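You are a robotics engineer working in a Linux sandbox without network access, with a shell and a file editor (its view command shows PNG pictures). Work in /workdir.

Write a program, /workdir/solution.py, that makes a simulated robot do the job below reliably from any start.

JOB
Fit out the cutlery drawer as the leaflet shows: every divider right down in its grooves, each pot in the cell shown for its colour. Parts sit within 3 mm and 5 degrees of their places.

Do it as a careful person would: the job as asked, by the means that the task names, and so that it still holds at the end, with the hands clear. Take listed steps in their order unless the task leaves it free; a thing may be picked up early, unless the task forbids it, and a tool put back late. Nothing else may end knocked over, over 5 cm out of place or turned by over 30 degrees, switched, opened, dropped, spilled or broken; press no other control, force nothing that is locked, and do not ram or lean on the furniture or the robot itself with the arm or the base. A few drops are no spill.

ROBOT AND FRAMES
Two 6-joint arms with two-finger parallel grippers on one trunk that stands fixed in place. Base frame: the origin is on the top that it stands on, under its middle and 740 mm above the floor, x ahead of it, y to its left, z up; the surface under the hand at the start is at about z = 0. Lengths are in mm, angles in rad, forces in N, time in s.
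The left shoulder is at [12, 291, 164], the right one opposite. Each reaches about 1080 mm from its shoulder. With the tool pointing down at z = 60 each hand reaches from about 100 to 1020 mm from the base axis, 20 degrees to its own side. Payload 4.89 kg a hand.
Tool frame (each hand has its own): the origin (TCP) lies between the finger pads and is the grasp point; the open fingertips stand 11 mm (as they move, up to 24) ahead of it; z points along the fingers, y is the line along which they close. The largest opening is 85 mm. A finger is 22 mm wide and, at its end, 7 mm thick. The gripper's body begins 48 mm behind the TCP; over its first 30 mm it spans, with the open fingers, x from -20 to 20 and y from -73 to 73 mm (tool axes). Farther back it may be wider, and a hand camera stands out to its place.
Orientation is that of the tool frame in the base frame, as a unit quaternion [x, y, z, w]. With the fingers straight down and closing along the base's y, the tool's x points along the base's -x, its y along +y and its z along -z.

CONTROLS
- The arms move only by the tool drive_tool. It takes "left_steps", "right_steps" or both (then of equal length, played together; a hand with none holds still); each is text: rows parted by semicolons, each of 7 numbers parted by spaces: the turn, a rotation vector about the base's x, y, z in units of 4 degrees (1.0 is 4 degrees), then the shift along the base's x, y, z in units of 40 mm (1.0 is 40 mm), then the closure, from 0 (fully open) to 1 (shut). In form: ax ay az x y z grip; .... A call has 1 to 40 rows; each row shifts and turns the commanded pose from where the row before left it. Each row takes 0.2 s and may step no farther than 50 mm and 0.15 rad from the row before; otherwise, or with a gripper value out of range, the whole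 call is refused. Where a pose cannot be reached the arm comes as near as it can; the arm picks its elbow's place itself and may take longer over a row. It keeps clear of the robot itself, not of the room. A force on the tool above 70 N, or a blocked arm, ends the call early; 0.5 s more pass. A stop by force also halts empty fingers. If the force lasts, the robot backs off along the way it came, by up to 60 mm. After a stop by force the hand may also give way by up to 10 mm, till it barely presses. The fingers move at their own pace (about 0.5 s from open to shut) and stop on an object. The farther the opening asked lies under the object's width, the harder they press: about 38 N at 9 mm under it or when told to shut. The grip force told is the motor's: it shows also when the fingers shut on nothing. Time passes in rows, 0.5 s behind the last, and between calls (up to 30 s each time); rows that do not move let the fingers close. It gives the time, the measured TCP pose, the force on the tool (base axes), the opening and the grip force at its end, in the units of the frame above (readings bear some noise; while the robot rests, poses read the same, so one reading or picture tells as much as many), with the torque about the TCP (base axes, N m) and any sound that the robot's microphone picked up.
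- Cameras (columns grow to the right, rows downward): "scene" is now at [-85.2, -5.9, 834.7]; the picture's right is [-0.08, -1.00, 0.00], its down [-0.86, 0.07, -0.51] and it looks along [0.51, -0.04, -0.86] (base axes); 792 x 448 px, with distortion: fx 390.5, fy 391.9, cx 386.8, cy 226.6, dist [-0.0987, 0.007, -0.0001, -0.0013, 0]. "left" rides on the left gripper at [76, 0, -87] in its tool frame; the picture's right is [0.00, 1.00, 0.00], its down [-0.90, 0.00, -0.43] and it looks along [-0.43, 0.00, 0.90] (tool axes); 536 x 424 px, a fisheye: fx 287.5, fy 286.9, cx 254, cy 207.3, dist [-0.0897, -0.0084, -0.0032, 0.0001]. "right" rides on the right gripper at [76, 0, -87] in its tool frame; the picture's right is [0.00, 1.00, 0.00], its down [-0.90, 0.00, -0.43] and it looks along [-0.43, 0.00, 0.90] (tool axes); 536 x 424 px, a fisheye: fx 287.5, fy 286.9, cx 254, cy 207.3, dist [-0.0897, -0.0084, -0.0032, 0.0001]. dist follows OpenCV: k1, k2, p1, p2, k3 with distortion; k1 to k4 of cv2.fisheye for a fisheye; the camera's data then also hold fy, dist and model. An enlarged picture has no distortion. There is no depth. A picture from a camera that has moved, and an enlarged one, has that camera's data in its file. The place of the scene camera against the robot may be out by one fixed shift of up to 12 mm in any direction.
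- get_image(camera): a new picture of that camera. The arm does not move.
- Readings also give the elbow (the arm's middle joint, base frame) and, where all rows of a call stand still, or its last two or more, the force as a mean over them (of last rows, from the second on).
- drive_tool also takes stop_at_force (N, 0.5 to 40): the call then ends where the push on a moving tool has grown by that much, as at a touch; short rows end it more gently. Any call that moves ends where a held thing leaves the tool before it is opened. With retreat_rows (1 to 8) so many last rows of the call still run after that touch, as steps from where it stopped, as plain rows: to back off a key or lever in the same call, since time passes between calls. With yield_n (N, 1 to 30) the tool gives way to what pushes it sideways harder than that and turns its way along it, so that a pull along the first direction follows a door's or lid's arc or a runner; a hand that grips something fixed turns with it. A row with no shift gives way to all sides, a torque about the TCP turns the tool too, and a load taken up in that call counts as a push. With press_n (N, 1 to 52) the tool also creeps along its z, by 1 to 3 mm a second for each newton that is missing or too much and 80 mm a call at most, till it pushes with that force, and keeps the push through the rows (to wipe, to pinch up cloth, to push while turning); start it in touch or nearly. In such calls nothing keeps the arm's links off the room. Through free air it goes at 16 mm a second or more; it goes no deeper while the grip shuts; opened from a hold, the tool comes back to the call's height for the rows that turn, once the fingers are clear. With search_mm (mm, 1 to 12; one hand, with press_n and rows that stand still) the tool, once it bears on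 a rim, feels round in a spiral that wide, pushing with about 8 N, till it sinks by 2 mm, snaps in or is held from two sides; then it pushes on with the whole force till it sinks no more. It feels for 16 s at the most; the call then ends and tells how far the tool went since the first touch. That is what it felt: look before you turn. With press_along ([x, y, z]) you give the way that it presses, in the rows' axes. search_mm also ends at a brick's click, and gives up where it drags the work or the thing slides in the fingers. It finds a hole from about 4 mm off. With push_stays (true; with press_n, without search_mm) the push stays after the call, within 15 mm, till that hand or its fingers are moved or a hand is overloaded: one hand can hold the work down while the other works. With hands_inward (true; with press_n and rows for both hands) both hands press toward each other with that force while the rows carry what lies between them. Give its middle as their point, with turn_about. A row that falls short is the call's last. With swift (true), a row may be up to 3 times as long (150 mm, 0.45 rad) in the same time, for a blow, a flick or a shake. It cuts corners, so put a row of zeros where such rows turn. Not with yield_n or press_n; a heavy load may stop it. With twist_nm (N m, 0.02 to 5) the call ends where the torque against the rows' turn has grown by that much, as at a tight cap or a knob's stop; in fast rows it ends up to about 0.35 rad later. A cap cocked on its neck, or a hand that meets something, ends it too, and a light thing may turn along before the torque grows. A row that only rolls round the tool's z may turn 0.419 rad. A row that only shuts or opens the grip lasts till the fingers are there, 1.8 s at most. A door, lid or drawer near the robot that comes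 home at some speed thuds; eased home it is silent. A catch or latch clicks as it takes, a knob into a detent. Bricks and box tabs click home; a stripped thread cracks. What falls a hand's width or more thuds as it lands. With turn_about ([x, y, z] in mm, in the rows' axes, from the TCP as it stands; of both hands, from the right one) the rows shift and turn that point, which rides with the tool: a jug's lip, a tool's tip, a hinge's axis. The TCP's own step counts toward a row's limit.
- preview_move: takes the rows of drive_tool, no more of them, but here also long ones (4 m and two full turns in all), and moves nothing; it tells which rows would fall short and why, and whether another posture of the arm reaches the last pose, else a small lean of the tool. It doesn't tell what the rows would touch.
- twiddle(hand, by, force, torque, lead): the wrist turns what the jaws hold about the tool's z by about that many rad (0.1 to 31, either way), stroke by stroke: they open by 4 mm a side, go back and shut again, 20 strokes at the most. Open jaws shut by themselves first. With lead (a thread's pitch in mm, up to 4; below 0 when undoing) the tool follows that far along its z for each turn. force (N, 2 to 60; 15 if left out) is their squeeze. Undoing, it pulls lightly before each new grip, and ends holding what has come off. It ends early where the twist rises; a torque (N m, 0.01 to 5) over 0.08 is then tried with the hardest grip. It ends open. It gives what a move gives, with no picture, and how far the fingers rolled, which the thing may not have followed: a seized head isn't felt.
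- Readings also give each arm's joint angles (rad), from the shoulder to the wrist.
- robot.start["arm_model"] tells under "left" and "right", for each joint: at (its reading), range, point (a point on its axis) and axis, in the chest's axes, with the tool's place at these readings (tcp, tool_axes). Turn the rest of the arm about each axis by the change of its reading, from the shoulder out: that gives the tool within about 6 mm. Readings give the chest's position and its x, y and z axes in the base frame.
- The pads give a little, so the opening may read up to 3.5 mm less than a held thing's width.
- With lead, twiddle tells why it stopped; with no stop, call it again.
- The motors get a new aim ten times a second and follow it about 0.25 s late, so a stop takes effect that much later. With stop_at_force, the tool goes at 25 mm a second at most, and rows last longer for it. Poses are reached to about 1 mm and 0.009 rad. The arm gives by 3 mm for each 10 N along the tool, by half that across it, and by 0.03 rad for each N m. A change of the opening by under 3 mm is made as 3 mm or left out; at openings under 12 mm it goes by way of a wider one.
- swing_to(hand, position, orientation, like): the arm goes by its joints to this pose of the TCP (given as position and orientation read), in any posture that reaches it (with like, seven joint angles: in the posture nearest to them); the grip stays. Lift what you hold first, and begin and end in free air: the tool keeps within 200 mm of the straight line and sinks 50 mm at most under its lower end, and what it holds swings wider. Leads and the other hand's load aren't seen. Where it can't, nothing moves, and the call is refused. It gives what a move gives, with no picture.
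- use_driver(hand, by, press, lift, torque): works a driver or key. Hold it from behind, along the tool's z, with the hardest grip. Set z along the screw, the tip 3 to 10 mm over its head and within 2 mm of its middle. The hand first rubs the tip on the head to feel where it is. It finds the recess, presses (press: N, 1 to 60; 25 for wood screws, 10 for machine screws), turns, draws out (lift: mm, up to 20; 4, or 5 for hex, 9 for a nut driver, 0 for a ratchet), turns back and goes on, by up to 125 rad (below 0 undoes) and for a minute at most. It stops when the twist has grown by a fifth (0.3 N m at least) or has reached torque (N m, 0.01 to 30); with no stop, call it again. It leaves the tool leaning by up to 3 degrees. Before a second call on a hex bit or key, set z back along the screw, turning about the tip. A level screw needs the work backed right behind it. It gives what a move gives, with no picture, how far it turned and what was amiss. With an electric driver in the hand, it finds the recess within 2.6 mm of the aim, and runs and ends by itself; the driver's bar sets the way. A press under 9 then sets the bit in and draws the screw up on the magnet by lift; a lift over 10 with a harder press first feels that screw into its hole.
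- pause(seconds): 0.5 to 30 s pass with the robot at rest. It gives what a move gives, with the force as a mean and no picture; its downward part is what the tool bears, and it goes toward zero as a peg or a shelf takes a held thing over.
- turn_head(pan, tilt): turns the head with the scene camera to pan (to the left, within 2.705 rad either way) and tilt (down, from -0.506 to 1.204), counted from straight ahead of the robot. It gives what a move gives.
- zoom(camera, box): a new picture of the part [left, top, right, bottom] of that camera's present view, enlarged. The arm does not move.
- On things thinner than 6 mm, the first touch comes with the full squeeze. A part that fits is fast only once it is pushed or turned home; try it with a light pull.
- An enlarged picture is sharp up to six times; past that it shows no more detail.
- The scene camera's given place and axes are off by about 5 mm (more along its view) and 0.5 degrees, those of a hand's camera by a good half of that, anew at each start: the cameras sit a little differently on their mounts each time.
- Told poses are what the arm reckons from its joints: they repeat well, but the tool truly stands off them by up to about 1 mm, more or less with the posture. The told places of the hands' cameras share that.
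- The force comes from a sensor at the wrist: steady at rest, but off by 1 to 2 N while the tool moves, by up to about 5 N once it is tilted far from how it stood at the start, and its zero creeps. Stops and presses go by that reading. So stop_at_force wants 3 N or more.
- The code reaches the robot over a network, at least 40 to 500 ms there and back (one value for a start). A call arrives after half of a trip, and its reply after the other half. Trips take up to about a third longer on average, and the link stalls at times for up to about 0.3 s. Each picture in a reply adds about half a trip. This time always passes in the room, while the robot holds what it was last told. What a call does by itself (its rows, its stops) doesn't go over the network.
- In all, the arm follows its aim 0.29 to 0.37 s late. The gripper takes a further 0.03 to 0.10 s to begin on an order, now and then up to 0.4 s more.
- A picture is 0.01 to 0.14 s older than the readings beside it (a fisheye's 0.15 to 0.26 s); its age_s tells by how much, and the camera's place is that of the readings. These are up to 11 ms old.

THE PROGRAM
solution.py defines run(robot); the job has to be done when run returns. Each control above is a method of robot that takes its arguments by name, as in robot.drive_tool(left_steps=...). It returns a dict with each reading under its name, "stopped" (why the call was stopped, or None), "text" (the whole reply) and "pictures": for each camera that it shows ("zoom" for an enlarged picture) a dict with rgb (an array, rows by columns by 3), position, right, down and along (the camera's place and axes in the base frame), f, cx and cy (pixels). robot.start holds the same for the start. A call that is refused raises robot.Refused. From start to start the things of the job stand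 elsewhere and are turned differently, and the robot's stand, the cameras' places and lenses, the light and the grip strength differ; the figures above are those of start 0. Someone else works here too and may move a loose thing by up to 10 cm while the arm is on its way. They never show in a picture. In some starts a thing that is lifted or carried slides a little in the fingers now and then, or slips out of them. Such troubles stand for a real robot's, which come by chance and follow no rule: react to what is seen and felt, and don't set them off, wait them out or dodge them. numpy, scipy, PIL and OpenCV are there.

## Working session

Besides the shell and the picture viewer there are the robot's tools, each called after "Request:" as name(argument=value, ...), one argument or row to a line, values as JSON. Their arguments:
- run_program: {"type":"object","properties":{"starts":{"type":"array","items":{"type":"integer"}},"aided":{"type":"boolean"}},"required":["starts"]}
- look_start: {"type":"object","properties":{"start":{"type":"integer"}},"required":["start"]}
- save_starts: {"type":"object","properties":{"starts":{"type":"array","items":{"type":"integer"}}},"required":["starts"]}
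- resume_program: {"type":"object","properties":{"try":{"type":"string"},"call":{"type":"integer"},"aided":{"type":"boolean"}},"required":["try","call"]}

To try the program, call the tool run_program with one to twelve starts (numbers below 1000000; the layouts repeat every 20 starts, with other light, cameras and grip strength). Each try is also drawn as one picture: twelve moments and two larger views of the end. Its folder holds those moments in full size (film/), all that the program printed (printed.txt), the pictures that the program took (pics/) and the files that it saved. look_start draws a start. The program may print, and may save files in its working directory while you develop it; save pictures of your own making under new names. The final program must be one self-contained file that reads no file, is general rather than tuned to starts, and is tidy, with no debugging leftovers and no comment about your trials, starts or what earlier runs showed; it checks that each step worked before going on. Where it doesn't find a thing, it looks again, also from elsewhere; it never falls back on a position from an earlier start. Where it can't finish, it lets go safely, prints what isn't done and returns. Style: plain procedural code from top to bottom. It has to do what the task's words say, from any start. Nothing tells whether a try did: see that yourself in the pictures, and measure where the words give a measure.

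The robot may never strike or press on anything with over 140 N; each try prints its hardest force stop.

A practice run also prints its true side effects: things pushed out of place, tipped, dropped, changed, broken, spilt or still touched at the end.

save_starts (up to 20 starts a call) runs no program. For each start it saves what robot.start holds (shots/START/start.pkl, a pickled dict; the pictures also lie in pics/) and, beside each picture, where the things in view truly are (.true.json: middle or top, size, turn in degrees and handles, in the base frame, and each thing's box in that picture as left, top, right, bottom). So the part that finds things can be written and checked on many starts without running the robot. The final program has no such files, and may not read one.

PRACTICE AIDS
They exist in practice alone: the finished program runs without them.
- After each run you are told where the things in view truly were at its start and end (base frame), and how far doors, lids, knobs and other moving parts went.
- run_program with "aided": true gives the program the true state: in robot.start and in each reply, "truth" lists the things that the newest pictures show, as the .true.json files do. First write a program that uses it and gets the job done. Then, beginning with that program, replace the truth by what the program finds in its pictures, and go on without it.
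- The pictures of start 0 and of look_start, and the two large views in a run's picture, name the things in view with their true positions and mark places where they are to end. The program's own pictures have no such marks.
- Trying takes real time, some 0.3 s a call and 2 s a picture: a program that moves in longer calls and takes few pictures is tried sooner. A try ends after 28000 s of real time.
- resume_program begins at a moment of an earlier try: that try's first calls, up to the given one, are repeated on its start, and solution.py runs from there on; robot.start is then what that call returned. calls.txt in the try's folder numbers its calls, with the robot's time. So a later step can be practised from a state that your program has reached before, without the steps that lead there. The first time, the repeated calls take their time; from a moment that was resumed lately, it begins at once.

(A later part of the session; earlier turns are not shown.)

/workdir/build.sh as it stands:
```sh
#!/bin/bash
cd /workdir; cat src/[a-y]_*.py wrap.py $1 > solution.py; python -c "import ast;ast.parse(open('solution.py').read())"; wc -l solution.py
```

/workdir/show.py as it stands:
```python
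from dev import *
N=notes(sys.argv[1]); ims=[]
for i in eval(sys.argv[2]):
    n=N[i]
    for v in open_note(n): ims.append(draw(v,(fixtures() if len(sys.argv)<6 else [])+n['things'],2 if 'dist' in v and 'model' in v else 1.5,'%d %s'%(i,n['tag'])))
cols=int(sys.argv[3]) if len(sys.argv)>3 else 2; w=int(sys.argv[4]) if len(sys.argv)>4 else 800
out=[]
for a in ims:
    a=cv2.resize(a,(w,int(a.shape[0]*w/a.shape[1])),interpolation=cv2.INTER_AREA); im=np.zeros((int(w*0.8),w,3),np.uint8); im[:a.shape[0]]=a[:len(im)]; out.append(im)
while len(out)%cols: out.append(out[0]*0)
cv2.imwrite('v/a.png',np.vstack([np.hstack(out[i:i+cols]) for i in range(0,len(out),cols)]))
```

Request:
run_program(
  starts=[100,101,102,103,104,105,106,107,108,109],
)

```text
start 100: the program ran to its end; ended at 744 s after 408 calls; force stops 0; side effects: none; picture: runs/034_start100/film.png
truly, at the start (base frame, mm): lengthwise divider middle [370.0, 205.0, 37.0], turned -90.0 degrees; lengthwise divider middle [370.0, 250.0, 37.0], turned -90.0 degrees; lengthwise divider middle [370.0, 295.0, 37.0], turned -90.0 degrees; cross divider middle [370.0, 340.0, 37.0], turned 0.0 degrees; short divider middle [260.0, -265.0, 37.0], turned -90.0 degrees; short divider middle [305.0, -265.0, 37.0], turned -90.0 degrees; short divider middle [350.0, -265.0, 37.0], turned -90.0 degrees; green pot middle [417.0, -282.0, 39.0], turned 99.0 degrees; white pot middle [495.0, -265.0, 39.0], turned -90.0 degrees; green pot middle [468.0, -455.0, 33.0], turned -33.0 degrees; white pot middle [410.0, -365.0, 39.0], turned -90.0 degrees; cutlery drawer leaflet middle [654.0, 116.0, 133.0], turned -91.0 degrees; orange t-shirt middle [672.0, -433.0, 44.0], its own corners (two of the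 hem, then the upper outer ends) [[680.0, -527.0, 3.0], [654.0, -423.0, 2.0], [801.0, -514.0, 12.0], [613.0, -502.0, 1.0]], the middle of its top edge [704.0, -323.0, 5.0], 12% lying open; drawer box middle [366.0, -15.0, 52.0], turned -90.0 degrees; drawer parts board middle [370.0, -15.0, 13.0], turned -90.0 degrees
truly, at the end (base frame, mm): lengthwise divider middle [375.0, -93.0, 45.0], turned -90.0 degrees; lengthwise divider middle [375.0, -15.0, 45.0], turned -90.0 degrees; lengthwise divider middle [375.0, 62.0, 45.0], turned -90.0 degrees; cross divider middle [433.0, -15.0, 45.0], turned -90.0 degrees; short divider middle [335.0, -131.0, 45.0], turned -90.0 degrees; short divider middle [335.0, -54.0, 45.0], turned -90.0 degrees; short divider middle [335.0, 101.0, 45.0], turned -90.0 degrees; green pot middle [465.0, 100.0, 47.0], turned 90.0 degrees; white pot middle [466.0, 24.0, 47.0], turned -90.0 degrees; green pot middle [465.0, -53.0, 47.0], turned -90.0 degrees; white pot middle [466.0, -132.0, 47.0], turned -91.0 degrees; orange t-shirt middle [672.0, -433.0, 44.0], its own corners (two of the hem, then the upper outer ends) [[680.0, -527.0, 3.0], [654.0, -423.0, 2.0], [801.0, -514.0, 12.0], [613.0, -502.0, 1.0]], the middle of its top edge [704.0, -323.0, 5.0], 12% lying open
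The drawer is fitted out.

start 101: the program ran to its end; ended at 816 s after 476 calls; force stops 0; side effects: none; picture: runs/034_start101/film.png
truly, at the start (base frame, mm): lengthwise divider middle [370.0, 205.0, 37.0], turned -90.0 degrees; lengthwise divider middle [370.0, 250.0, 37.0], turned -90.0 degrees; lengthwise divider middle [370.0, 295.0, 37.0], turned -90.0 degrees; cross divider middle [370.0, 340.0, 37.0], turned 0.0 degrees; short divider middle [260.0, -265.0, 37.0], turned -90.0 degrees; short divider middle [305.0, -265.0, 37.0], turned -90.0 degrees; short divider middle [350.0, -265.0, 37.0], turned -90.0 degrees; green pot middle [410.0, -265.0, 39.0], turned -90.0 degrees; white pot middle [495.0, -265.0, 39.0], turned -90.0 degrees; green pot middle [514.0, -460.0, 27.0], turned 95.0 degrees; white pot middle [443.0, -339.0, 39.0], turned 178.0 degrees; cutlery drawer leaflet middle [700.0, 70.0, 133.0], turned -95.0 degrees; orange t-shirt middle [672.0, -433.0, 44.0], its own corners (two of the hem, then the upper outer ends) [[680.0, -527.0, 3.0], [654.0, -423.0, 2.0], [801.0, -514.0, 12.0], [613.0, -502.0, 1.0]], the middle of its top edge [704.0, -323.0, 5.0], 12% lying open; drawer box middle [366.0, -15.0, 52.0], turned -90.0 degrees; drawer parts board middle [370.0, -15.0, 13.0], turned -90.0 degrees
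truly, at the end (base frame, mm): lengthwise divider middle [375.0, -93.0, 45.0], turned -90.0 degrees; lengthwise divider middle [375.0, -15.0, 45.0], turned -90.0 degrees; lengthwise divider middle [375.0, 62.0, 45.0], turned -90.0 degrees; cross divider middle [433.0, -15.0, 45.0], turned -90.0 degrees; short divider middle [335.0, -131.0, 45.0], turned -90.0 degrees; short divider middle [335.0, -53.0, 45.0], turned -90.0 degrees; short divider middle [335.0, 102.0, 45.0], turned -90.0 degrees; green pot middle [467.0, 100.0, 47.0], turned -90.0 degrees; white pot middle [465.0, 24.0, 47.0], turned -91.0 degrees; green pot middle [466.0, -54.0, 47.0], turned 90.0 degrees; white pot middle [466.0, -131.0, 47.0], turned 90.0 degrees; orange t-shirt middle [672.0, -433.0, 44.0], its own corners (two of the hem, then the upper outer ends) [[680.0, -527.0, 3.0], [654.0, -423.0, 2.0], [801.0, -514.0, 12.0], [613.0, -502.0, 1.0]], the middle of its top edge [704.0, -323.0, 5.0], 12% lying open
Trying again: a lengthwise divider slipped out of the fingers.
The drawer is fitted out.

start 102: the program ran to its end; ended at 672 s after 404 calls; force stops 0; side effects: none; picture: runs/034_start102/film.png
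truly, at the start (base frame, mm): lengthwise divider middle [370.0, 305.0, 37.0], turned -90.0 degrees; lengthwise divider middle [370.0, 350.0, 37.0], turned -90.0 degrees; lengthwise divider middle [370.0, 395.0, 37.0], turned -90.0 degrees; cross divider middle [370.0, 440.0, 37.0], turned 0.0 degrees; short divider middle [260.0, -165.0, 37.0], turned -90.0 degrees; short divider middle [305.0, -165.0, 37.0], turned -90.0 degrees; short divider middle [350.0, -165.0, 37.0], turned -90.0 degrees; green pot middle [410.0, -165.0, 39.0], turned -90.0 degrees; white pot middle [545.0, -188.0, 35.0], turned 0.0 degrees; green pot middle [440.0, -359.0, 27.0], turned -120.0 degrees; white pot middle [410.0, -265.0, 39.0], turned -90.0 degrees; cutlery drawer leaflet middle [654.0, 188.0, 133.0], turned -92.0 degrees; orange t-shirt middle [672.0, -334.0, 44.0], its own corners (two of the hem, then the upper outer ends) [[680.0, -427.0, 3.0], [654.0, -323.0, 2.0], [801.0, -414.0, 12.0], [613.0, -402.0, 1.0]], the middle of its top edge [704.0, -223.0, 5.0], 12% lying open; drawer box middle [366.0, 85.0, 52.0], turned -90.0 degrees; drawer parts board middle [370.0, 85.0, 13.0], turned -90.0 degrees
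truly, at the end (base frame, mm): lengthwise divider middle [375.0, 7.0, 45.0], turned -90.0 degrees; lengthwise divider middle [375.0, 85.0, 45.0], turned -90.0 degrees; lengthwise divider middle [375.0, 162.0, 45.0], turned -90.0 degrees; cross divider middle [433.0, 85.0, 45.0], turned 90.0 degrees; short divider middle [335.0, -31.0, 45.0], turned -90.0 degrees; short divider middle [335.0, 46.0, 45.0], turned -90.0 degrees; short divider middle [335.0, 201.0, 45.0], turned -90.0 degrees; green pot middle [467.0, 201.0, 47.0], turned -91.0 degrees; white pot middle [466.0, 123.0, 47.0], turned -90.0 degrees; green pot middle [466.0, 45.0, 47.0], turned -90.0 degrees; white pot middle [466.0, -31.0, 47.0], turned -89.0 degrees
The drawer is fitted out.

start 103: the program ran to its end; ended at 794 s after 447 calls; force stops 0; side effects: none; picture: runs/034_start103/film.png
truly, at the start (base frame, mm): lengthwise divider middle [320.0, 205.0, 37.0], turned -90.0 degrees; lengthwise divider middle [320.0, 250.0, 37.0], turned -90.0 degrees; lengthwise divider middle [320.0, 295.0, 37.0], turned -90.0 degrees; cross divider middle [320.0, 340.0, 37.0], turned 0.0 degrees; short divider middle [210.0, -265.0, 37.0], turned -90.0 degrees; short divider middle [255.0, -265.0, 37.0], turned -90.0 degrees; short divider middle [300.0, -265.0, 37.0], turned -90.0 degrees; green pot middle [360.0, -265.0, 39.0], turned -90.0 degrees; white pot middle [445.0, -265.0, 39.0], turned -90.0 degrees; green pot middle [478.0, -361.0, 39.0], turned 177.0 degrees; white pot middle [389.0, -455.0, 27.0], turned -73.0 degrees; cutlery drawer leaflet middle [641.0, 64.0, 133.0], turned -93.0 degrees; orange t-shirt middle [622.0, -433.0, 44.0], its own corners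 (two of the hem, then the upper outer ends) [[630.0, -527.0, 3.0], [604.0, -423.0, 2.0], [751.0, -514.0, 12.0], [563.0, -502.0, 1.0]], the middle of its top edge [654.0, -323.0, 5.0], 12% lying open; drawer box middle [316.0, -15.0, 52.0], turned -90.0 degrees; drawer parts board middle [320.0, -15.0, 13.0], turned -90.0 degrees
truly, at the end (base frame, mm): lengthwise divider middle [325.0, -93.0, 45.0], turned -90.0 degrees; lengthwise divider middle [325.0, -15.0, 45.0], turned -90.0 degrees; lengthwise divider middle [325.0, 62.0, 45.0], turned -90.0 degrees; cross divider middle [383.0, -15.0, 45.0], turned 90.0 degrees; short divider middle [285.0, -131.0, 45.0], turned -90.0 degrees; short divider middle [285.0, 102.0, 45.0], turned -90.0 degrees; short divider middle [285.0, -54.0, 45.0], turned -90.0 degrees; green pot middle [416.0, 100.0, 47.0], turned -90.0 degrees; white pot middle [417.0, 25.0, 47.0], turned -90.0 degrees; green pot middle [417.0, -53.0, 47.0], turned 88.0 degrees; white pot middle [416.0, -131.0, 47.0], turned -91.0 degrees; orange t-shirt middle [622.0, -433.0, 44.0], its own corners (two of the hem, then the upper outer ends) [[630.0, -527.0, 3.0], [604.0, -423.0, 2.0], [751.0, -514.0, 12.0], [563.0, -502.0, 1.0]], the middle of its top edge [654.0, -323.0, 5.0], 12% lying open
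Trying again: the fingers did not close on a white pot.
Trying again: a white pot slipped out of the fingers.
The drawer is fitted out.

start 104: the program ran to its end; ended at 748 s after 334 calls; force stops 0; side effects: none; picture: runs/034_start104/film.png
truly, at the start (base frame, mm): lengthwise divider middle [370.0, 305.0, 37.0], turned -90.0 degrees; lengthwise divider middle [370.0, 350.0, 37.0], turned -90.0 degrees; lengthwise divider middle [370.0, 395.0, 37.0], turned -90.0 degrees; cross divider middle [370.0, 440.0, 37.0], turned 0.0 degrees; short divider middle [260.0, -165.0, 37.0], turned -90.0 degrees; short divider middle [305.0, -165.0, 37.0], turned -90.0 degrees; short divider middle [350.0, -165.0, 37.0], turned -90.0 degrees; green pot middle [410.0, -165.0, 39.0], turned -90.0 degrees; white pot middle [501.0, -178.0, 39.0], turned -112.0 degrees; green pot middle [522.0, -285.0, 39.0], turned -38.0 degrees; white pot middle [395.0, -332.0, 36.0], turned 54.0 degrees; cutlery drawer leaflet middle [670.0, 202.0, 133.0], turned -88.0 degrees; orange t-shirt middle [672.0, -334.0, 44.0], its own corners (two of the hem, then the upper outer ends) [[680.0, -427.0, 3.0], [654.0, -323.0, 2.0], [801.0, -414.0, 12.0], [613.0, -402.0, 1.0]], the middle of its top edge [704.0, -223.0, 5.0], 12% lying open; drawer box middle [366.0, 85.0, 52.0], turned -90.0 degrees; drawer parts board middle [370.0, 85.0, 13.0], turned -90.0 degrees
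truly, at the end (base frame, mm): lengthwise divider middle [375.0, 7.0, 45.0], turned -90.0 degrees; lengthwise divider middle [375.0, 85.0, 45.0], turned -90.0 degrees; lengthwise divider middle [375.0, 162.0, 45.0], turned -90.0 degrees; cross divider middle [433.0, 85.0, 45.0], turned -90.0 degrees; short divider middle [260.0, -165.0, 37.0], turned -90.0 degrees; short divider middle [305.0, -165.0, 37.0], turned -90.0 degrees; short divider middle [350.0, -165.0, 37.0], turned -90.0 degrees; green pot middle [410.0, -165.0, 39.0], turned -90.0 degrees; white pot middle [501.0, -178.0, 39.0], turned -112.0 degrees; green pot middle [522.0, -285.0, 39.0], turned -38.0 degrees; white pot middle [395.0, -333.0, 36.0], turned 54.0 degrees
Trying again: a short divider is no longer where it was seen.
Trying again: a short divider is no longer where it was seen.
Trying again: a short divider is no longer where it was seen.
Trying again: a short divider is no longer where it was seen.
Trying again: a short divider is no longer where it was seen.
Trying again: a short divider is no longer where it was seen.
Trying again: a short divider is no longer where it was seen.
Trying again: a short divider is no longer where it was seen.
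Not done: too many attempts failed in a row. Still to fit: short divider, short divider, short divider, green pot, white pot, green pot, white pot.

start 105: the program ran to its end; ended at 748 s after 430 calls; force stops 0; side effects: none; picture: runs/034_start105/film.png
truly, at the start (base frame, mm): lengthwise divider middle [370.0, 255.0, 37.0], turned -90.0 degrees; lengthwise divider middle [370.0, 300.0, 37.0], turned -90.0 degrees; lengthwise divider middle [370.0, 345.0, 37.0], turned -90.0 degrees; cross divider middle [370.0, 390.0, 37.0], turned 0.0 degrees; short divider middle [260.0, -215.0, 37.0], turned -90.0 degrees; short divider middle [305.0, -215.0, 37.0], turned -90.0 degrees; short divider middle [350.0, -215.0, 37.0], turned -90.0 degrees; green pot middle [410.0, -215.0, 39.0], turned -90.0 degrees; white pot middle [528.0, -235.0, 39.0], turned -160.0 degrees; green pot middle [496.0, -414.0, 27.0], turned 131.0 degrees; white pot middle [402.0, -385.0, 35.0], turned -111.0 degrees; cutlery drawer leaflet middle [674.0, 62.0, 133.0], turned -94.0 degrees; drawer box middle [366.0, 35.0, 52.0], turned -90.0 degrees; drawer parts board middle [370.0, 35.0, 13.0], turned -90.0 degrees; orange t-shirt middle [672.0, -383.0, 44.0], its own corners (two of the hem, then the upper outer ends) [[680.0, -477.0, 3.0], [654.0, -373.0, 2.0], [801.0, -464.0, 12.0], [613.0, -452.0, 1.0]], the middle of its top edge [704.0, -273.0, 5.0], 12% lying open
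truly, at the end (base frame, mm): lengthwise divider middle [375.0, -43.0, 45.0], turned -90.0 degrees; lengthwise divider middle [375.0, 35.0, 45.0], turned -90.0 degrees; lengthwise divider middle [375.0, 113.0, 45.0], turned -90.0 degrees; cross divider middle [433.0, 35.0, 45.0], turned -90.0 degrees; short divider middle [335.0, -81.0, 45.0], turned -90.0 degrees; short divider middle [335.0, -4.0, 45.0], turned -90.0 degrees; short divider middle [335.0, 151.0, 45.0], turned -90.0 degrees; green pot middle [466.0, 151.0, 47.0], turned -90.0 degrees; white pot middle [466.0, 73.0, 47.0], turned -89.0 degrees; green pot middle [466.0, -3.0, 47.0], turned 90.0 degrees; white pot middle [466.0, -81.0, 47.0], turned -88.0 degrees; orange t-shirt middle [672.0, -383.0, 44.0], its own corners (two of the hem, then the upper outer ends) [[680.0, -477.0, 3.0], [654.0, -373.0, 2.0], [801.0, -464.0, 12.0], [613.0, -452.0, 1.0]], the middle of its top edge [704.0, -273.0, 5.0], 12% lying open
Trying again: a white pot slipped out of the fingers.
The drawer is fitted out.

start 106: the program ran to its end; ended at 674 s after 408 calls; force stops 0; side effects: none; picture: runs/034_start106/film.png
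truly, at the start (base frame, mm): lengthwise divider middle [370.0, 105.0, 37.0], turned -90.0 degrees; lengthwise divider middle [370.0, 150.0, 37.0], turned -90.0 degrees; lengthwise divider middle [370.0, 195.0, 37.0], turned -90.0 degrees; cross divider middle [370.0, 240.0, 37.0], turned 0.0 degrees; short divider middle [260.0, -365.0, 37.0], turned -90.0 degrees; short divider middle [305.0, -365.0, 37.0], turned -90.0 degrees; short divider middle [350.0, -365.0, 37.0], turned -90.0 degrees; green pot middle [410.0, -365.0, 39.0], turned -90.0 degrees; white pot middle [488.0, -388.0, 39.0], turned 7.0 degrees; green pot middle [550.0, -465.0, 34.0], turned 95.0 degrees; white pot middle [410.0, -465.0, 39.0], turned -90.0 degrees; cutlery drawer leaflet middle [683.0, -109.0, 133.0], turned -91.0 degrees; drawer box middle [366.0, -115.0, 52.0], turned -90.0 degrees; drawer parts board middle [370.0, -115.0, 13.0], turned -90.0 degrees; orange t-shirt middle [672.0, -533.0, 44.0], its own corners (two of the hem, then the upper outer ends) [[680.0, -627.0, 3.0], [654.0, -523.0, 2.0], [801.0, -614.0, 12.0], [613.0, -602.0, 1.0]], the middle of its top edge [704.0, -423.0, 5.0], 12% lying open
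truly, at the end (base frame, mm): lengthwise divider middle [375.0, -193.0, 45.0], turned -90.0 degrees; lengthwise divider middle [375.0, -115.0, 45.0], turned -90.0 degrees; lengthwise divider middle [375.0, -38.0, 45.0], turned -90.0 degrees; cross divider middle [433.0, -115.0, 45.0], turned -90.0 degrees; short divider middle [335.0, -231.0, 45.0], turned -90.0 degrees; short divider middle [335.0, -153.0, 45.0], turned -90.0 degrees; short divider middle [335.0, 1.0, 45.0], turned -90.0 degrees; green pot middle [466.0, -154.0, 47.0], turned -90.0 degrees; white pot middle [466.0, -75.0, 47.0], turned 90.0 degrees; green pot middle [466.0, 2.0, 47.0], turned 89.0 degrees; white pot middle [465.0, -230.0, 47.0], turned -90.0 degrees; orange t-shirt middle [669.0, -531.0, 40.0], its own corners (two of the hem, then the upper outer ends) [[680.0, -627.0, 3.0], [653.0, -523.0, 2.0], [806.0, -605.0, 13.0], [613.0, -602.0, 1.0]], the middle of its top edge [703.0, -422.0, 4.0], 12% lying open
The drawer is fitted out.

start 107: the program ran to its end; ended at 803 s after 396 calls; force stops 0; side effects: none; picture: runs/034_start107/film.png
truly, at the start (base frame, mm): lengthwise divider middle [320.0, 205.0, 37.0], turned -90.0 degrees; lengthwise divider middle [320.0, 250.0, 37.0], turned -90.0 degrees; lengthwise divider middle [320.0, 295.0, 37.0], turned -90.0 degrees; cross divider middle [320.0, 340.0, 37.0], turned 0.0 degrees; short divider middle [210.0, -265.0, 37.0], turned -90.0 degrees; short divider middle [255.0, -265.0, 37.0], turned -90.0 degrees; short divider middle [300.0, -265.0, 37.0], turned -90.0 degrees; green pot middle [360.0, -265.0, 39.0], turned -90.0 degrees; white pot middle [440.0, -339.0, 39.0], turned -1.0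 degrees; green pot middle [480.0, -438.0, 35.0], turned 65.0 degrees; white pot middle [379.0, -450.0, 33.0], turned 129.0 degrees; cutlery drawer leaflet middle [632.0, 102.0, 133.0], turned -88.0 degrees; orange t-shirt middle [622.0, -434.0, 44.0], its own corners (two of the hem, then the upper outer ends) [[630.0, -527.0, 3.0], [604.0, -423.0, 2.0], [751.0, -514.0, 12.0], [563.0, -502.0, 1.0]], the middle of its top edge [654.0, -323.0, 5.0], 12% lying open; drawer box middle [316.0, -15.0, 52.0], turned -90.0 degrees; drawer parts board middle [320.0, -15.0, 13.0], turned -90.0 degrees
truly, at the end (base frame, mm): lengthwise divider middle [325.0, -93.0, 45.0], turned -90.0 degrees; lengthwise divider middle [325.0, -15.0, 45.0], turned -90.0 degrees; lengthwise divider middle [326.0, 62.0, 45.0], turned -90.0 degrees; cross divider middle [383.0, -15.0, 45.0], turned -90.0 degrees; short divider middle [285.0, -132.0, 45.0], turned -90.0 degrees; short divider middle [285.0, -54.0, 45.0], turned -90.0 degrees; short divider middle [285.0, 101.0, 45.0], turned -90.0 degrees; green pot middle [416.0, -54.0, 47.0], turned -91.0 degrees; white pot middle [416.0, 23.0, 47.0], turned -89.0 degrees; green pot middle [416.0, 101.0, 47.0], turned 90.0 degrees; white pot middle [416.0, -131.0, 47.0], turned 89.0 degrees; orange t-shirt middle [622.0, -434.0, 44.0], its own corners (two of the hem, then the upper outer ends) [[630.0, -527.0, 3.0], [604.0, -423.0, 2.0], [751.0, -514.0, 12.0], [563.0, -502.0, 1.0]], the middle of its top edge [654.0, -323.0, 5.0], 12% lying open
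The drawer is fitted out.

start 108: the program ran to its end; ended at 691 s after 409 calls; force stops 0; side effects: none; picture: runs/034_start108/film.png
truly, at the start (base frame, mm): lengthwise divider middle [370.0, 205.0, 37.0], turned -90.0 degrees; lengthwise divider middle [370.0, 250.0, 37.0], turned -90.0 degrees; lengthwise divider middle [370.0, 295.0, 37.0], turned -90.0 degrees; cross divider middle [370.0, 340.0, 37.0], turned 0.0 degrees; short divider middle [260.0, -265.0, 37.0], turned -90.0 degrees; short divider middle [305.0, -265.0, 37.0], turned -90.0 degrees; short divider middle [350.0, -265.0, 37.0], turned -90.0 degrees; green pot middle [410.0, -265.0, 39.0], turned -90.0 degrees; white pot middle [521.0, -285.0, 39.0], turned -31.0 degrees; green pot middle [486.0, -450.0, 27.0], turned -1.0 degrees; white pot middle [410.0, -365.0, 39.0], turned -90.0 degrees; cutlery drawer leaflet middle [675.0, 4.0, 133.0], turned -93.0 degrees; drawer box middle [366.0, -15.0, 52.0], turned -90.0 degrees; drawer parts board middle [370.0, -15.0, 13.0], turned -90.0 degrees; orange t-shirt middle [672.0, -433.0, 44.0], its own corners (two of the hem, then the upper outer ends) [[680.0, -527.0, 3.0], [654.0, -423.0, 2.0], [801.0, -514.0, 12.0], [613.0, -502.0, 1.0]], the middle of its top edge [704.0, -323.0, 5.0], 12% lying open
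truly, at the end (base frame, mm): lengthwise divider middle [375.0, -93.0, 45.0], turned -90.0 degrees; lengthwise divider middle [375.0, -15.0, 45.0], turned -90.0 degrees; lengthwise divider middle [375.0, 63.0, 45.0], turned -90.0 degrees; cross divider middle [433.0, -15.0, 45.0], turned 90.0 degrees; short divider middle [335.0, -131.0, 45.0], turned -90.0 degrees; short divider middle [335.0, 101.0, 45.0], turned -90.0 degrees; short divider middle [335.0, -53.0, 45.0], turned -90.0 degrees; green pot middle [466.0, 100.0, 47.0], turned -90.0 degrees; white pot middle [467.0, 24.0, 47.0], turned -89.0 degrees; green pot middle [467.0, -54.0, 47.0], turned -90.0 degrees; white pot middle [466.0, -132.0, 47.0], turned -89.0 degrees; orange t-shirt middle [672.0, -433.0, 44.0], its own corners (two of the hem, then the upper outer ends) [[680.0, -527.0, 3.0], [654.0, -423.0, 2.0], [801.0, -514.0, 12.0], [613.0, -502.0, 1.0]], the middle of its top edge [704.0, -323.0, 5.0], 12% lying open
The drawer is fitted out.

start 109: the program ran to its end; ended at 854 s after 454 calls; force stops 0; side effects: none; picture: runs/034_start109/film.png
truly, at the start (base frame, mm): lengthwise divider middle [370.0, 255.0, 37.0], turned -90.0 degrees; lengthwise divider middle [370.0, 300.0, 37.0], turned -90.0 degrees; lengthwise divider middle [370.0, 345.0, 37.0], turned -90.0 degrees; cross divider middle [370.0, 390.0, 37.0], turned 0.0 degrees; short divider middle [260.0, -215.0, 37.0], turned -90.0 degrees; short divider middle [305.0, -215.0, 37.0], turned -90.0 degrees; short divider middle [350.0, -215.0, 37.0], turned -90.0 degrees; green pot middle [410.0, -215.0, 39.0], turned -90.0 degrees; white pot middle [495.0, -215.0, 39.0], turned -90.0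 degrees; green pot middle [514.0, -389.0, 35.0], turned -49.0 degrees; white pot middle [400.0, -379.0, 36.0], turned 70.0 degrees; cutlery drawer leaflet middle [656.0, 38.0, 133.0], turned -89.0 degrees; orange t-shirt middle [672.0, -383.0, 44.0], its own corners (two of the hem, then the upper outer ends) [[680.0, -477.0, 3.0], [654.0, -373.0, 2.0], [801.0, -464.0, 12.0], [613.0, -452.0, 1.0]], the middle of its top edge [704.0, -273.0, 5.0], 12% lying open; drawer box middle [366.0, 35.0, 52.0], turned -90.0 degrees; drawer parts board middle [370.0, 35.0, 13.0], turned -90.0 degrees
truly, at the end (base frame, mm): lengthwise divider middle [375.0, -43.0, 45.0], turned -90.0 degrees; lengthwise divider middle [375.0, 34.0, 45.0], turned -90.0 degrees; lengthwise divider middle [375.0, 112.0, 45.0], turned -90.0 degrees; cross divider middle [433.0, 34.0, 45.0], turned -90.0 degrees; short divider middle [335.0, -82.0, 45.0], turned -90.0 degrees; short divider middle [336.0, -4.0, 45.0], turned -90.0 degrees; short divider middle [335.0, 151.0, 45.0], turned -90.0 degrees; green pot middle [467.0, 150.0, 47.0], turned -91.0 degrees; white pot middle [466.0, -81.0, 47.0], turned -91.0 degrees; green pot middle [467.0, -4.0, 47.0], turned -90.0 degrees; white pot middle [466.0, 73.0, 47.0], turned 90.0 degrees; orange t-shirt middle [672.0, -383.0, 44.0], its own corners (two of the hem, then the upper outer ends) [[680.0, -477.0, 3.0], [654.0, -373.0, 2.0], [801.0, -464.0, 12.0], [613.0, -452.0, 1.0]], the middle of its top edge [704.0, -273.0, 5.0], 12% lying open
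Trying again: a lengthwise divider slipped out of the fingers.
The drawer is fitted out.
```

```bash
cd /workdir; ls runs/034_start104/pics | wc -l; ls runs/034_start104/pics | tail -12; sed -n 165,200p runs/034_start104/calls.txt | cut -c1-150; ./build.sh
```

```text
168
357_right.json
357_right.png
362_right.json
362_right.png
365_right.json
365_right.png
369_right.json
369_right.png
372_zoom.json
372_zoom.png
378_right.json
378_right.png
165 317.8 s drive_tool
166 318.0 s get_image
167 318.4 s zoom
168 320.5 s drive_tool
169 322.3 s drive_tool
170 323.7 s drive_tool
171 325.1 s drive_tool
172 326.5 s drive_tool
173 330.1 s drive_tool
174 331.5 s drive_tool
175 333.3 s drive_tool
176 334.6 s drive_tool
177 336.1 s drive_tool
178 336.3 s get_image
179 336.6 s zoom
180 340.1 s drive_tool
181 345.4 s drive_tool
182 346.5 s drive_tool
183 346.7 s preview_move
184 351.5 s drive_tool
185 351.7 s get_image
186 352.1 s preview_move
187 356.7 s drive_tool
188 356.9 s get_image
189 357.2 s preview_move
190 361.8 s drive_tool
191 362.0 s get_image
192 369.1 s preview_move
193 369.3 s preview_move
194 371.3 s drive_tool
195 372.5 s drive_tool
196 374.1 s drive_tool
197 374.3 s get_image
198 376.1 s drive_tool
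199 376.3 s preview_move
200 377.4 s drive_tool
1582 solution.py
```

Request:
run_program(
  starts=[104],
  aided=true,
)

```text
start 104: the program ran to its end; ended at 760 s after 343 calls; force stops 0; side effects: none; picture: runs/035_start104/film.png
truly, at the start (base frame, mm): lengthwise divider middle [370.0, 305.0, 37.0], turned -90.0 degrees; lengthwise divider middle [370.0, 350.0, 37.0], turned -90.0 degrees; lengthwise divider middle [370.0, 395.0, 37.0], turned -90.0 degrees; cross divider middle [370.0, 440.0, 37.0], turned 0.0 degrees; short divider middle [260.0, -165.0, 37.0], turned -90.0 degrees; short divider middle [305.0, -165.0, 37.0], turned -90.0 degrees; short divider middle [350.0, -165.0, 37.0], turned -90.0 degrees; green pot middle [410.0, -165.0, 39.0], turned -90.0 degrees; white pot middle [501.0, -178.0, 39.0], turned -112.0 degrees; green pot middle [522.0, -285.0, 39.0], turned -38.0 degrees; white pot middle [395.0, -332.0, 36.0], turned 54.0 degrees; cutlery drawer leaflet middle [670.0, 202.0, 133.0], turned -88.0 degrees; orange t-shirt middle [672.0, -334.0, 44.0], its own corners (two of the hem, then the upper outer ends) [[680.0, -427.0, 3.0], [654.0, -323.0, 2.0], [801.0, -414.0, 12.0], [613.0, -402.0, 1.0]], the middle of its top edge [704.0, -223.0, 5.0], 12% lying open; drawer box middle [366.0, 85.0, 52.0], turned -90.0 degrees; drawer parts board middle [370.0, 85.0, 13.0], turned -90.0 degrees
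truly, at the end (base frame, mm): lengthwise divider middle [375.0, 7.0, 45.0], turned -90.0 degrees; lengthwise divider middle [375.0, 85.0, 45.0], turned -90.0 degrees; lengthwise divider middle [375.0, 162.0, 45.0], turned -90.0 degrees; cross divider middle [433.0, 85.0, 45.0], turned 90.0 degrees; short divider middle [260.0, -165.0, 37.0], turned -90.0 degrees; short divider middle [305.0, -165.0, 37.0], turned -90.0 degrees; short divider middle [350.0, -165.0, 37.0], turned -90.0 degrees; green pot middle [410.0, -165.0, 39.0], turned -90.0 degrees; white pot middle [501.0, -178.0, 39.0], turned -112.0 degrees; green pot middle [522.0, -285.0, 39.0], turned -38.0 degrees; white pot middle [395.0, -333.0, 36.0], turned 54.0 degrees
Trying again: a short divider is no longer where it was seen.
Trying again: a short divider is no longer where it was seen.
Trying again: a short divider is no longer where it was seen.
Trying again: a short divider is no longer where it was seen.
Trying again: a short divider is no longer where it was seen.
Trying again: a short divider is no longer where it was seen.
Trying again: a short divider is no longer where it was seen.
Trying again: a short divider is no longer where it was seen.
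Not done: too many attempts failed in a row. Still to fit: short divider, short divider, short divider, green pot, white pot, green pot, white pot.
end t=760 calls 343 cpu 215 placed 4
```

```bash
cd /workdir; export OMP_NUM_THREADS=1; grep -v "merit 0.[0-4]" runs/035_start104/log.txt | grep -A1 "calib\|close look" | grep -v "^--" | cut -c1-170; I=$(grep "close look" runs/035_start104/log.txt | sed -n 5p | sed 's/^\[\([0-9]*\)\].*/\1/'); python show.py 035_start104 "[$I,$I-2]" 2 700
```

```text
[1] calibrated t=34 call 17 cpu 12: right [374.91  85.11  20.    -0.01   0.    -0.13] [ 0.59 -1.22 -1.32  0.07  0.13 -0.02] [0.77, 0.77, 0.76]
[2] calibrated t=61 call 28 cpu 16: left [375.8   84.5   19.99  -0.07  -0.05  -0.15] [-2.14  1.33 -0.52  0.34 -0.08 -0.02] [0.78, 0.78, 0.77]
[3] survey t=90 call 41 cpu 35: [366.53 369.53  19.65] False
[5] close look t=117 call 47 cpu 36: 0.8782418660414056 [ 1.04 -0.21 -0.08 -0.11  0.12 -0.02]
      length [371.7 305.   36.8] yaw -0.2 tilt 0.3 support 0.79 err [ 1.7 -0.  -0.2] true yaw -90.0 tilt 0
[13] close look t=175 call 82 cpu 40: 0.9020739320386834 [ 0.34  0.07 -0.05 -0.03  0.09 -0.03]
      length [371.5 350.2  37. ] yaw -0.2 tilt 0.1 support 0.79 err [ 1.5  0.2 -0. ] true yaw -90.0 tilt 0
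[21] close look t=234 call 118 cpu 43: 0.9011089596517232 [ 0.3  -0.04 -0.06  0.   -0.02 -0.03]
      length [371.5 395.2  37.1] yaw -0.3 tilt 0.0 support 0.84 err [1.5 0.2 0.1] true yaw -90.0 tilt 0
[29] close look t=295 call 155 cpu 47: 0.8974172036473949 [ 1.23  0.45 -0.09 -0.01  0.12 -0.02]
      cross  [372.5 440.6  36.7] yaw -0.2 tilt 0.3 support 0.79 err [ 2.5  0.6 -0.3] true yaw 0.0 tilt 0
[38] close look t=378 call 198 cpu 56: 0.5926537691761239 [-0.39 -0.04 -0.03  0.08  0.02 -0.31]
      short  [ 304.7 -164.5   37.3] yaw 89.7 tilt 0.2 support 0.66 err [-0.3  0.5  0.3] true yaw -90.0 tilt 0
[42] close look t=428 call 219 cpu 74: 0.5504962954746218 [ 0.86 -0.   -0.02  0.12  0.   -0.37]
      short  [ 349.9 -164.4   37.2] yaw 89.6 tilt 0.2 support 0.69 err [-0.1  0.6  0.2] true yaw -90.0 tilt 0
[46] close look t=483 call 240 cpu 97: 0.4781576622987077 [ 5.46 -0.29 -0.06 -0.08 -0.04  0.02]
      short  [ 260.1 -159.2   37. ] yaw 90.0 tilt 0.1 support 0.68 err [0.1 5.8 0. ] true yaw -90.0 tilt 0
[50] close look t=537 call 260 cpu 120: 0.5548864498633105 [ 0.98  0.07 -0.03  0.    0.   -0.02]
      short  [ 349.9 -164.4   36.9] yaw 89.7 tilt 0.1 support 0.69 err [-0.1  0.6 -0.1] true yaw -90.0 tilt 0
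[54] close look t=590 call 279 cpu 145: 0.5890268842201857 [ 0.5  -0.12 -0.    0.01  0.02 -0.4 ]
      short  [ 304.9 -164.3   37. ] yaw 89.6 tilt 0.0 support 0.70 err [-0.1  0.7 -0. ] true yaw -90.0 tilt 0
[58] close look t=643 call 299 cpu 168: 0.5673603172965196 [ 0.69  0.21 -0.01  0.14 -0.02 -0.35]
      short  [ 349.8 -164.6   37.2] yaw 89.5 tilt 0.3 support 0.68 err [-0.2  0.4  0.2] true yaw -90.0 tilt 0
[62] close look t=699 call 320 cpu 193: 0.5577432995877502 [ 5.91 -0.3  -0.05 -0.04 -0.05 -0.22]
      short  [ 305.  -158.8   37.1] yaw 89.9 tilt 0.1 support 0.69 err [0.  6.2 0.1] true yaw -90.0 tilt 0
[66] close look t=752 call 340 cpu 215: 0.48468497124354853 [0.04 0.02 0.   0.   0.01 0.24]
      short  [ 259.  -164.5   37.2] yaw 90.3 tilt 2.3 support 0.66 err [-1.   0.5  0.2] true yaw -90.0 tilt 0
```

View /workdir/v/a.png

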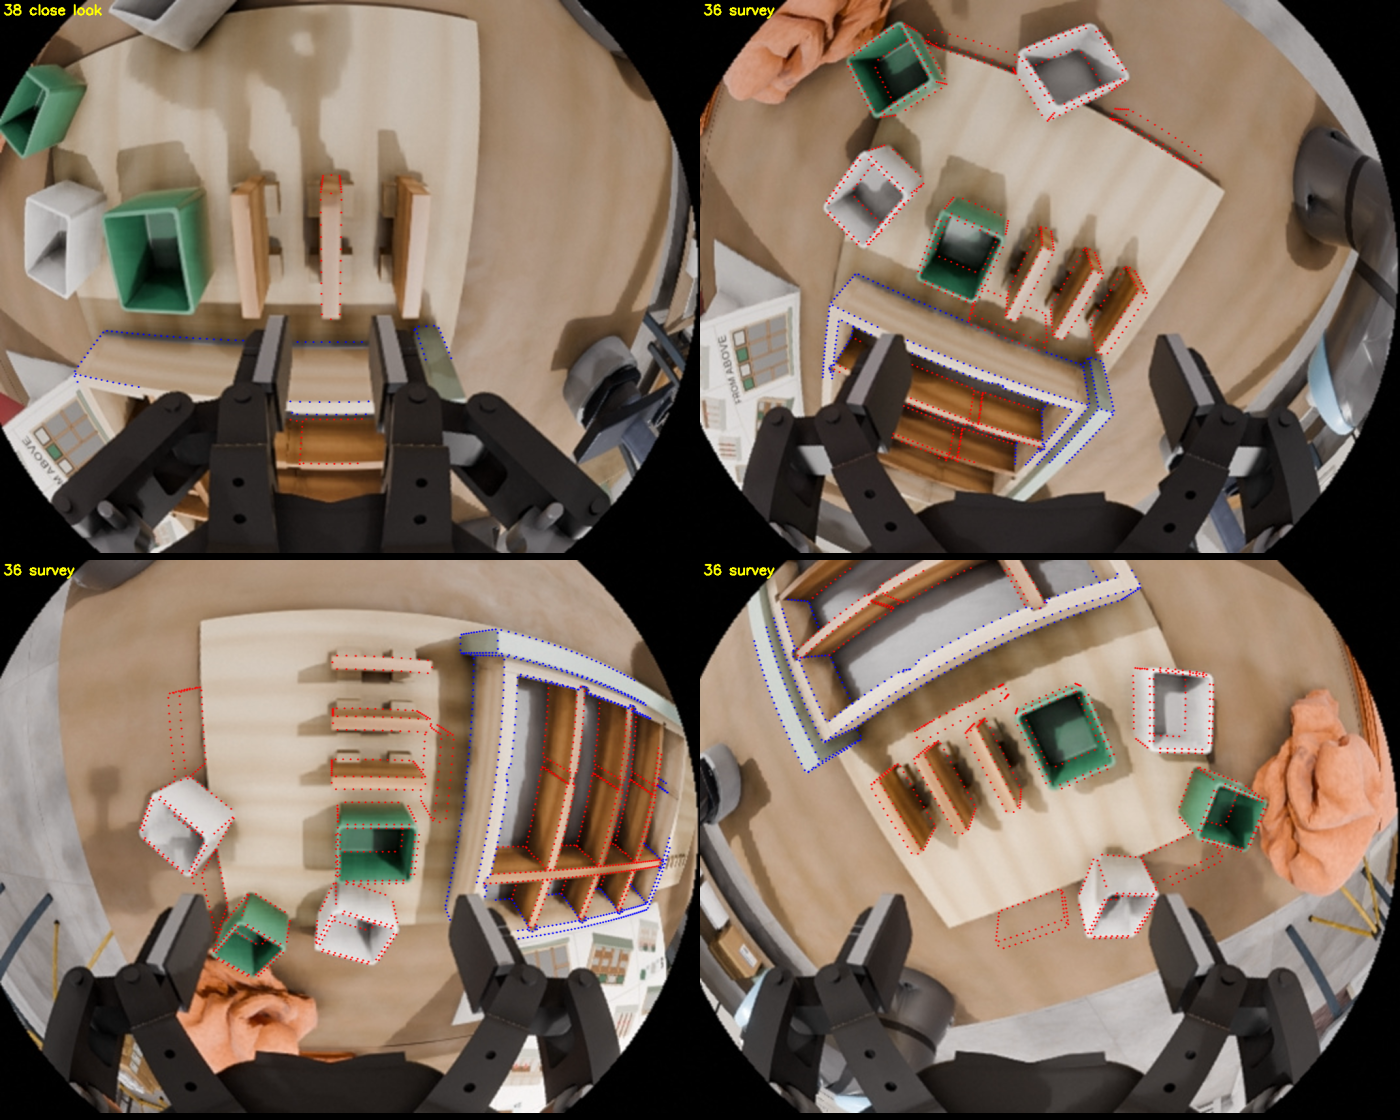

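```bash
cd /workdir; export OMP_NUM_THREADS=1; grep -A9 "^\[36\]" runs/035_start104/log.txt | cut -c1-150; grep -h "seated" runs/0[23]*/log.txt | awk '{k=$11" "$12; n[k]++; if(!(k in m)||$10<m[k])m[k]=$10; if($10<0.7)c[k]++; if(!(k in d)||$8<d[k])d[k]=$8} END{for(k in n)print k,n[k],"mincol",m[k],"low",c[k],"mindown",d[k]}'; grep -h "close look" runs/0[23]*/log.txt | awk '{print $9}' | sort -n | head -40 | cut -c1-4 | tr '\n' ' '; grep -B3 -A3 "did not close" runs/02[1-8]*/log.txt | cut -c1-200 | head -60
```

```text
[36] survey t=361 call 192 cpu 55: [ 365.11 -200.61   20.  ] False
      green  [ 521.6 -285.    39.3] yaw 141.5 tilt 0.1 support 0.73 merit 0.73 err [-0.4  0.   0.3] true yaw -38.0 tilt 0
      white  [ 500.7 -178.    39.3] yaw 67.9 tilt 0.1 support 0.61 merit 0.61 err [-0.3 -0.   0.3] true yaw -112.0 tilt 0
      white  [ 394.2 -332.    37. ] yaw 53.7 tilt 13.6 support 0.58 merit 0.55 err [-0.8  1.   1. ] true yaw 54.0 tilt 13
      short  [ 304.7 -164.2   37.3] yaw 90.0 tilt 0.1 support 0.68 merit 0.68 err [-0.3  0.8  0.3] true yaw -90.0 tilt 0
      short  [ 349.9 -165.2   37.2] yaw 89.9 tilt 0.1 support 0.65 merit 0.65 err [-0.1 -0.2  0.2] true yaw -90.0 tilt 0
      short  [ 259.8 -164.4   37.2] yaw 89.9 tilt 0.1 support 0.62 merit 0.62 err [-0.2  0.6  0.2] true yaw -90.0 tilt 0
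      green  [ 409.7 -164.7   39.6] yaw 89.9 tilt 0.1 support 0.63 merit 0.48 err [-0.3  0.3  0.6] true yaw -90.0 tilt 0
      short  [ 468.  -320.2   36.8] yaw 0.9 tilt 0.1 support 0.41 merit 0.41 err [ 118.  -155.2   -0.2] true yaw -90.0 tilt 0
      short  [ 346.4 -114.7   37. ] yaw 0.1 tilt 0.1 support 0.31 merit 0.31 err [-3.6 50.3 -0. ] true yaw -90.0 tilt 0
lengthwise divider 142 mincol 0.70 low  mindown 0.74
white pot 68 mincol 0.81 low  mindown 0.63
short divider 105 mincol 0.61 low 2 mindown 0.73
green pot 74 mincol 0.78 low  mindown 0.63
cross divider 40 mincol 0.82 low  mindown 0.78
0.47 0.48 0.55 0.55 0.55 0.56 0.57 0.57 0.58 0.59 0.59 0.61 0.64 0.67 0.67 0.68 0.70 0.70 0.71 0.72 0.72 0.72 0.72 0.72 0.73 0.73 0.73 0.73 0.73 0.73 0.73 0.73 0.73 0.74 0.74 0.74 0.74 0.75 0.75 0.75 runs/021_start26/log.txt-      cross  [204.9  81.9  37.2] yaw -90.3 tilt 0.5 support 0.55 colour 0.80 merit 0.55 err [-234.1  -42.1    8.2] true yaw -30.0 tilt 88
runs/021_start26/log.txt-[37] close look t=434 call 215 cpu 103: 0.8344379282866914
runs/021_start26/log.txt-      cross  [203.9  76.   37.2] yaw -90.2 tilt 0.5 support 0.49 err [-235.1  -48.     8.2] true yaw -30.0 tilt 88
runs/021_start26/log.txt:[38] mishap t=443 call 221 cpu 103: the fingers did not close on a cross divider
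runs/021_start26/log.txt-[39] survey t=458 call 232 cpu 112:
runs/021_start26/log.txt-      cross  [204.2 -60.8  36.7] yaw -90.1 tilt 0.0 support 0.45 colour 0.79 merit 0.45 err [-234.8 -184.8    7.7] true yaw -30.0 tilt 88
runs/021_start26/log.txt-      cross  [420.  113.1  37.2] yaw -29.5 tilt 0.1 support 0.42 colour 0.89 merit 0.42 err [-19.  -10.9   8.2] true yaw -30.0 tilt 88
--
runs/021_start26/log.txt-      cross  [205.   84.8  36. ] yaw -90.3 tilt 0.9 support 0.57 colour 0.81 merit 0.57 err [-234.   -39.2    7. ] true yaw -30.0 tilt 88
runs/021_start26/log.txt-[61] close look t=846 call 403 cpu 226: 0.8151458432885252
runs/021_start26/log.txt-      cross  [203.6  79.7  36. ] yaw -90.2 tilt 0.9 support 0.46 err [-235.4  -44.3    7. ] true yaw -30.0 tilt 88
runs/021_start26/log.txt:[62] mishap t=855 call 409 cpu 226: the fingers did not close on a cross divider
runs/021_start26/log.txt-[63] survey t=869 call 420 cpu 235:
runs/021_start26/log.txt-      cross  [ 204.  -132.6   36.9] yaw -90.1 tilt 0.1 support 0.46 colour 0.79 merit 0.46 err [-235.  -256.6    7.9] true yaw -30.0 tilt 88
runs/021_start26/log.txt-      cross  [416.2 109.3  37.2] yaw -27.2 tilt 0.2 support 0.43 colour 0.88 merit 0.43 err [-22.8 -14.7   8.2] true yaw -30.0 tilt 88
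--
runs/021_start26/log.txt-      cross  [205.5  84.7  37.3] yaw -90.4 tilt 0.8 support 0.52 colour 0.81 merit 0.52 err [-233.5  -39.3    8.3] true yaw -30.0 tilt 88
runs/021_start26/log.txt-[69] close look t=988 call 469 cpu 266: 0.815819726762723
runs/021_start26/log.txt-      cross  [203.5  78.2  37.3] yaw -90.2 tilt 0.8 support 0.46 err [-235.5  -45.8    8.3] true yaw -30.0 tilt 88
runs/021_start26/log.txt:[70] mishap t=997 call 475 cpu 267: the fingers did not close on a cross divider
--
runs/021_start29/log.txt-      green  [ 409.5 -215.1   39.4] yaw -89.7 tilt 0.1 support 0.63 colour 0.94 merit 0.63 err [-0.5 -0.1  0.4] true yaw -90.0 tilt 0
runs/021_start29/log.txt-[66] close look t=524 call 268 cpu 84: 0.8136230498856428
runs/021_start29/log.txt-      green  [ 409.7 -215.1   39.4] yaw -90.0 tilt 0.2 support 0.67 err [-0.3 -0.1  0.4] true yaw -90.0 tilt 0
runs/021_start29/log.txt:[67] mishap t=534 call 274 cpu 84: the fingers did not close on a green pot
runs/021_start29/log.txt-[68] survey t=550 call 285 cpu 96:
runs/021_start29/log.txt-      white  [ 494.1 -215.6   39.7] yaw -90.1 tilt 0.1 support 0.68 colour 0.97 merit 0.68 err [-0.9 -0.6  0.7] true yaw -90.0 tilt 0
runs/021_start29/log.txt-      green  [ 393.2 -265.6   39.8] yaw -90.4 tilt 0.2 support 0.58 colour 0.89 merit 0.58 err [-0.8 -0.6  0.8] true yaw -91.0 tilt 0
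--
runs/021_start40/log.txt-      green  [ 416.8 -282.2   39.6] yaw -80.7 tilt 0.2 support 0.66 colour 0.94 merit 0.66 err [-0.2 -0.2  0.6] true yaw 99.0 tilt 0
runs/021_start40/log.txt-[80] close look t=597 call 319 cpu 92: 0.9890179293496268
runs/021_start40/log.txt-      green  [ 417.6 -282.3   39.4] yaw -80.8 tilt 0.3 support 0.61 err [ 0.6 -0.3  0.4] true yaw 99.0 tilt 0
runs/021_start40/log.txt:[81] mishap t=607 call 325 cpu 92: the fingers did not close on a green pot
runs/021_start40/log.txt-[82] survey t=624 call 336 cpu 96:
runs/021_start40/log.txt-      white  [ 494.5 -265.3   39.3] yaw 90.2 tilt 0.1 support 0.70 colour 1.00 merit 0.70 err [-0.5 -0.3  0.3] true yaw -90.0 tilt 0
runs/021_start40/log.txt-      green  [ 423.7 -372.3   39.8] yaw -80.9 tilt 0.2 support 0.60 colour 0.93 merit 0.60 err [ 0.7 -0.3  0.8] true yaw 99.0 tilt 0
--
runs/028_start9/log.txt-[99] close look t=1012 call 483 cpu 207: 0.9368551689751294 [-0.11 -0.27 -0.18 -0.17  0.25  0.05]
runs/028_start9/log.txt-      white  [ 494.5 -214.5   39.4] yaw 90.0 tilt 0.3 support 0.81 err [-0.5  0.5  0.4] true yaw -90.0 tilt 0
runs/028_start9/log.txt-[100] width t=1022 call 486 cpu 207: 50.4
runs/028_start9/log.txt:[101] mishap t=1024 call 489 cpu 207: the fingers did not close on a white pot
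runs/028_start9/log.txt-[102] survey t=1050 call 503 cpu 243: [ 494.21 -214.41   39.61] True
runs/028_start9/log.txt-      white  [ 467.1 -276.1   39.4] yaw -90.7 tilt 0.4 support 0.71 merit 0.71 err [ 0.1 -0.1  0.4] true yaw -91.0 tilt 0
runs/028_start9/log.txt-      white  [ 400.  -379.3   36.3] yaw 70.0 tilt 15.3 support 0.70 merit 0.70 err [ 0.  -0.3  0.3] true yaw 70.0 tilt 15
```

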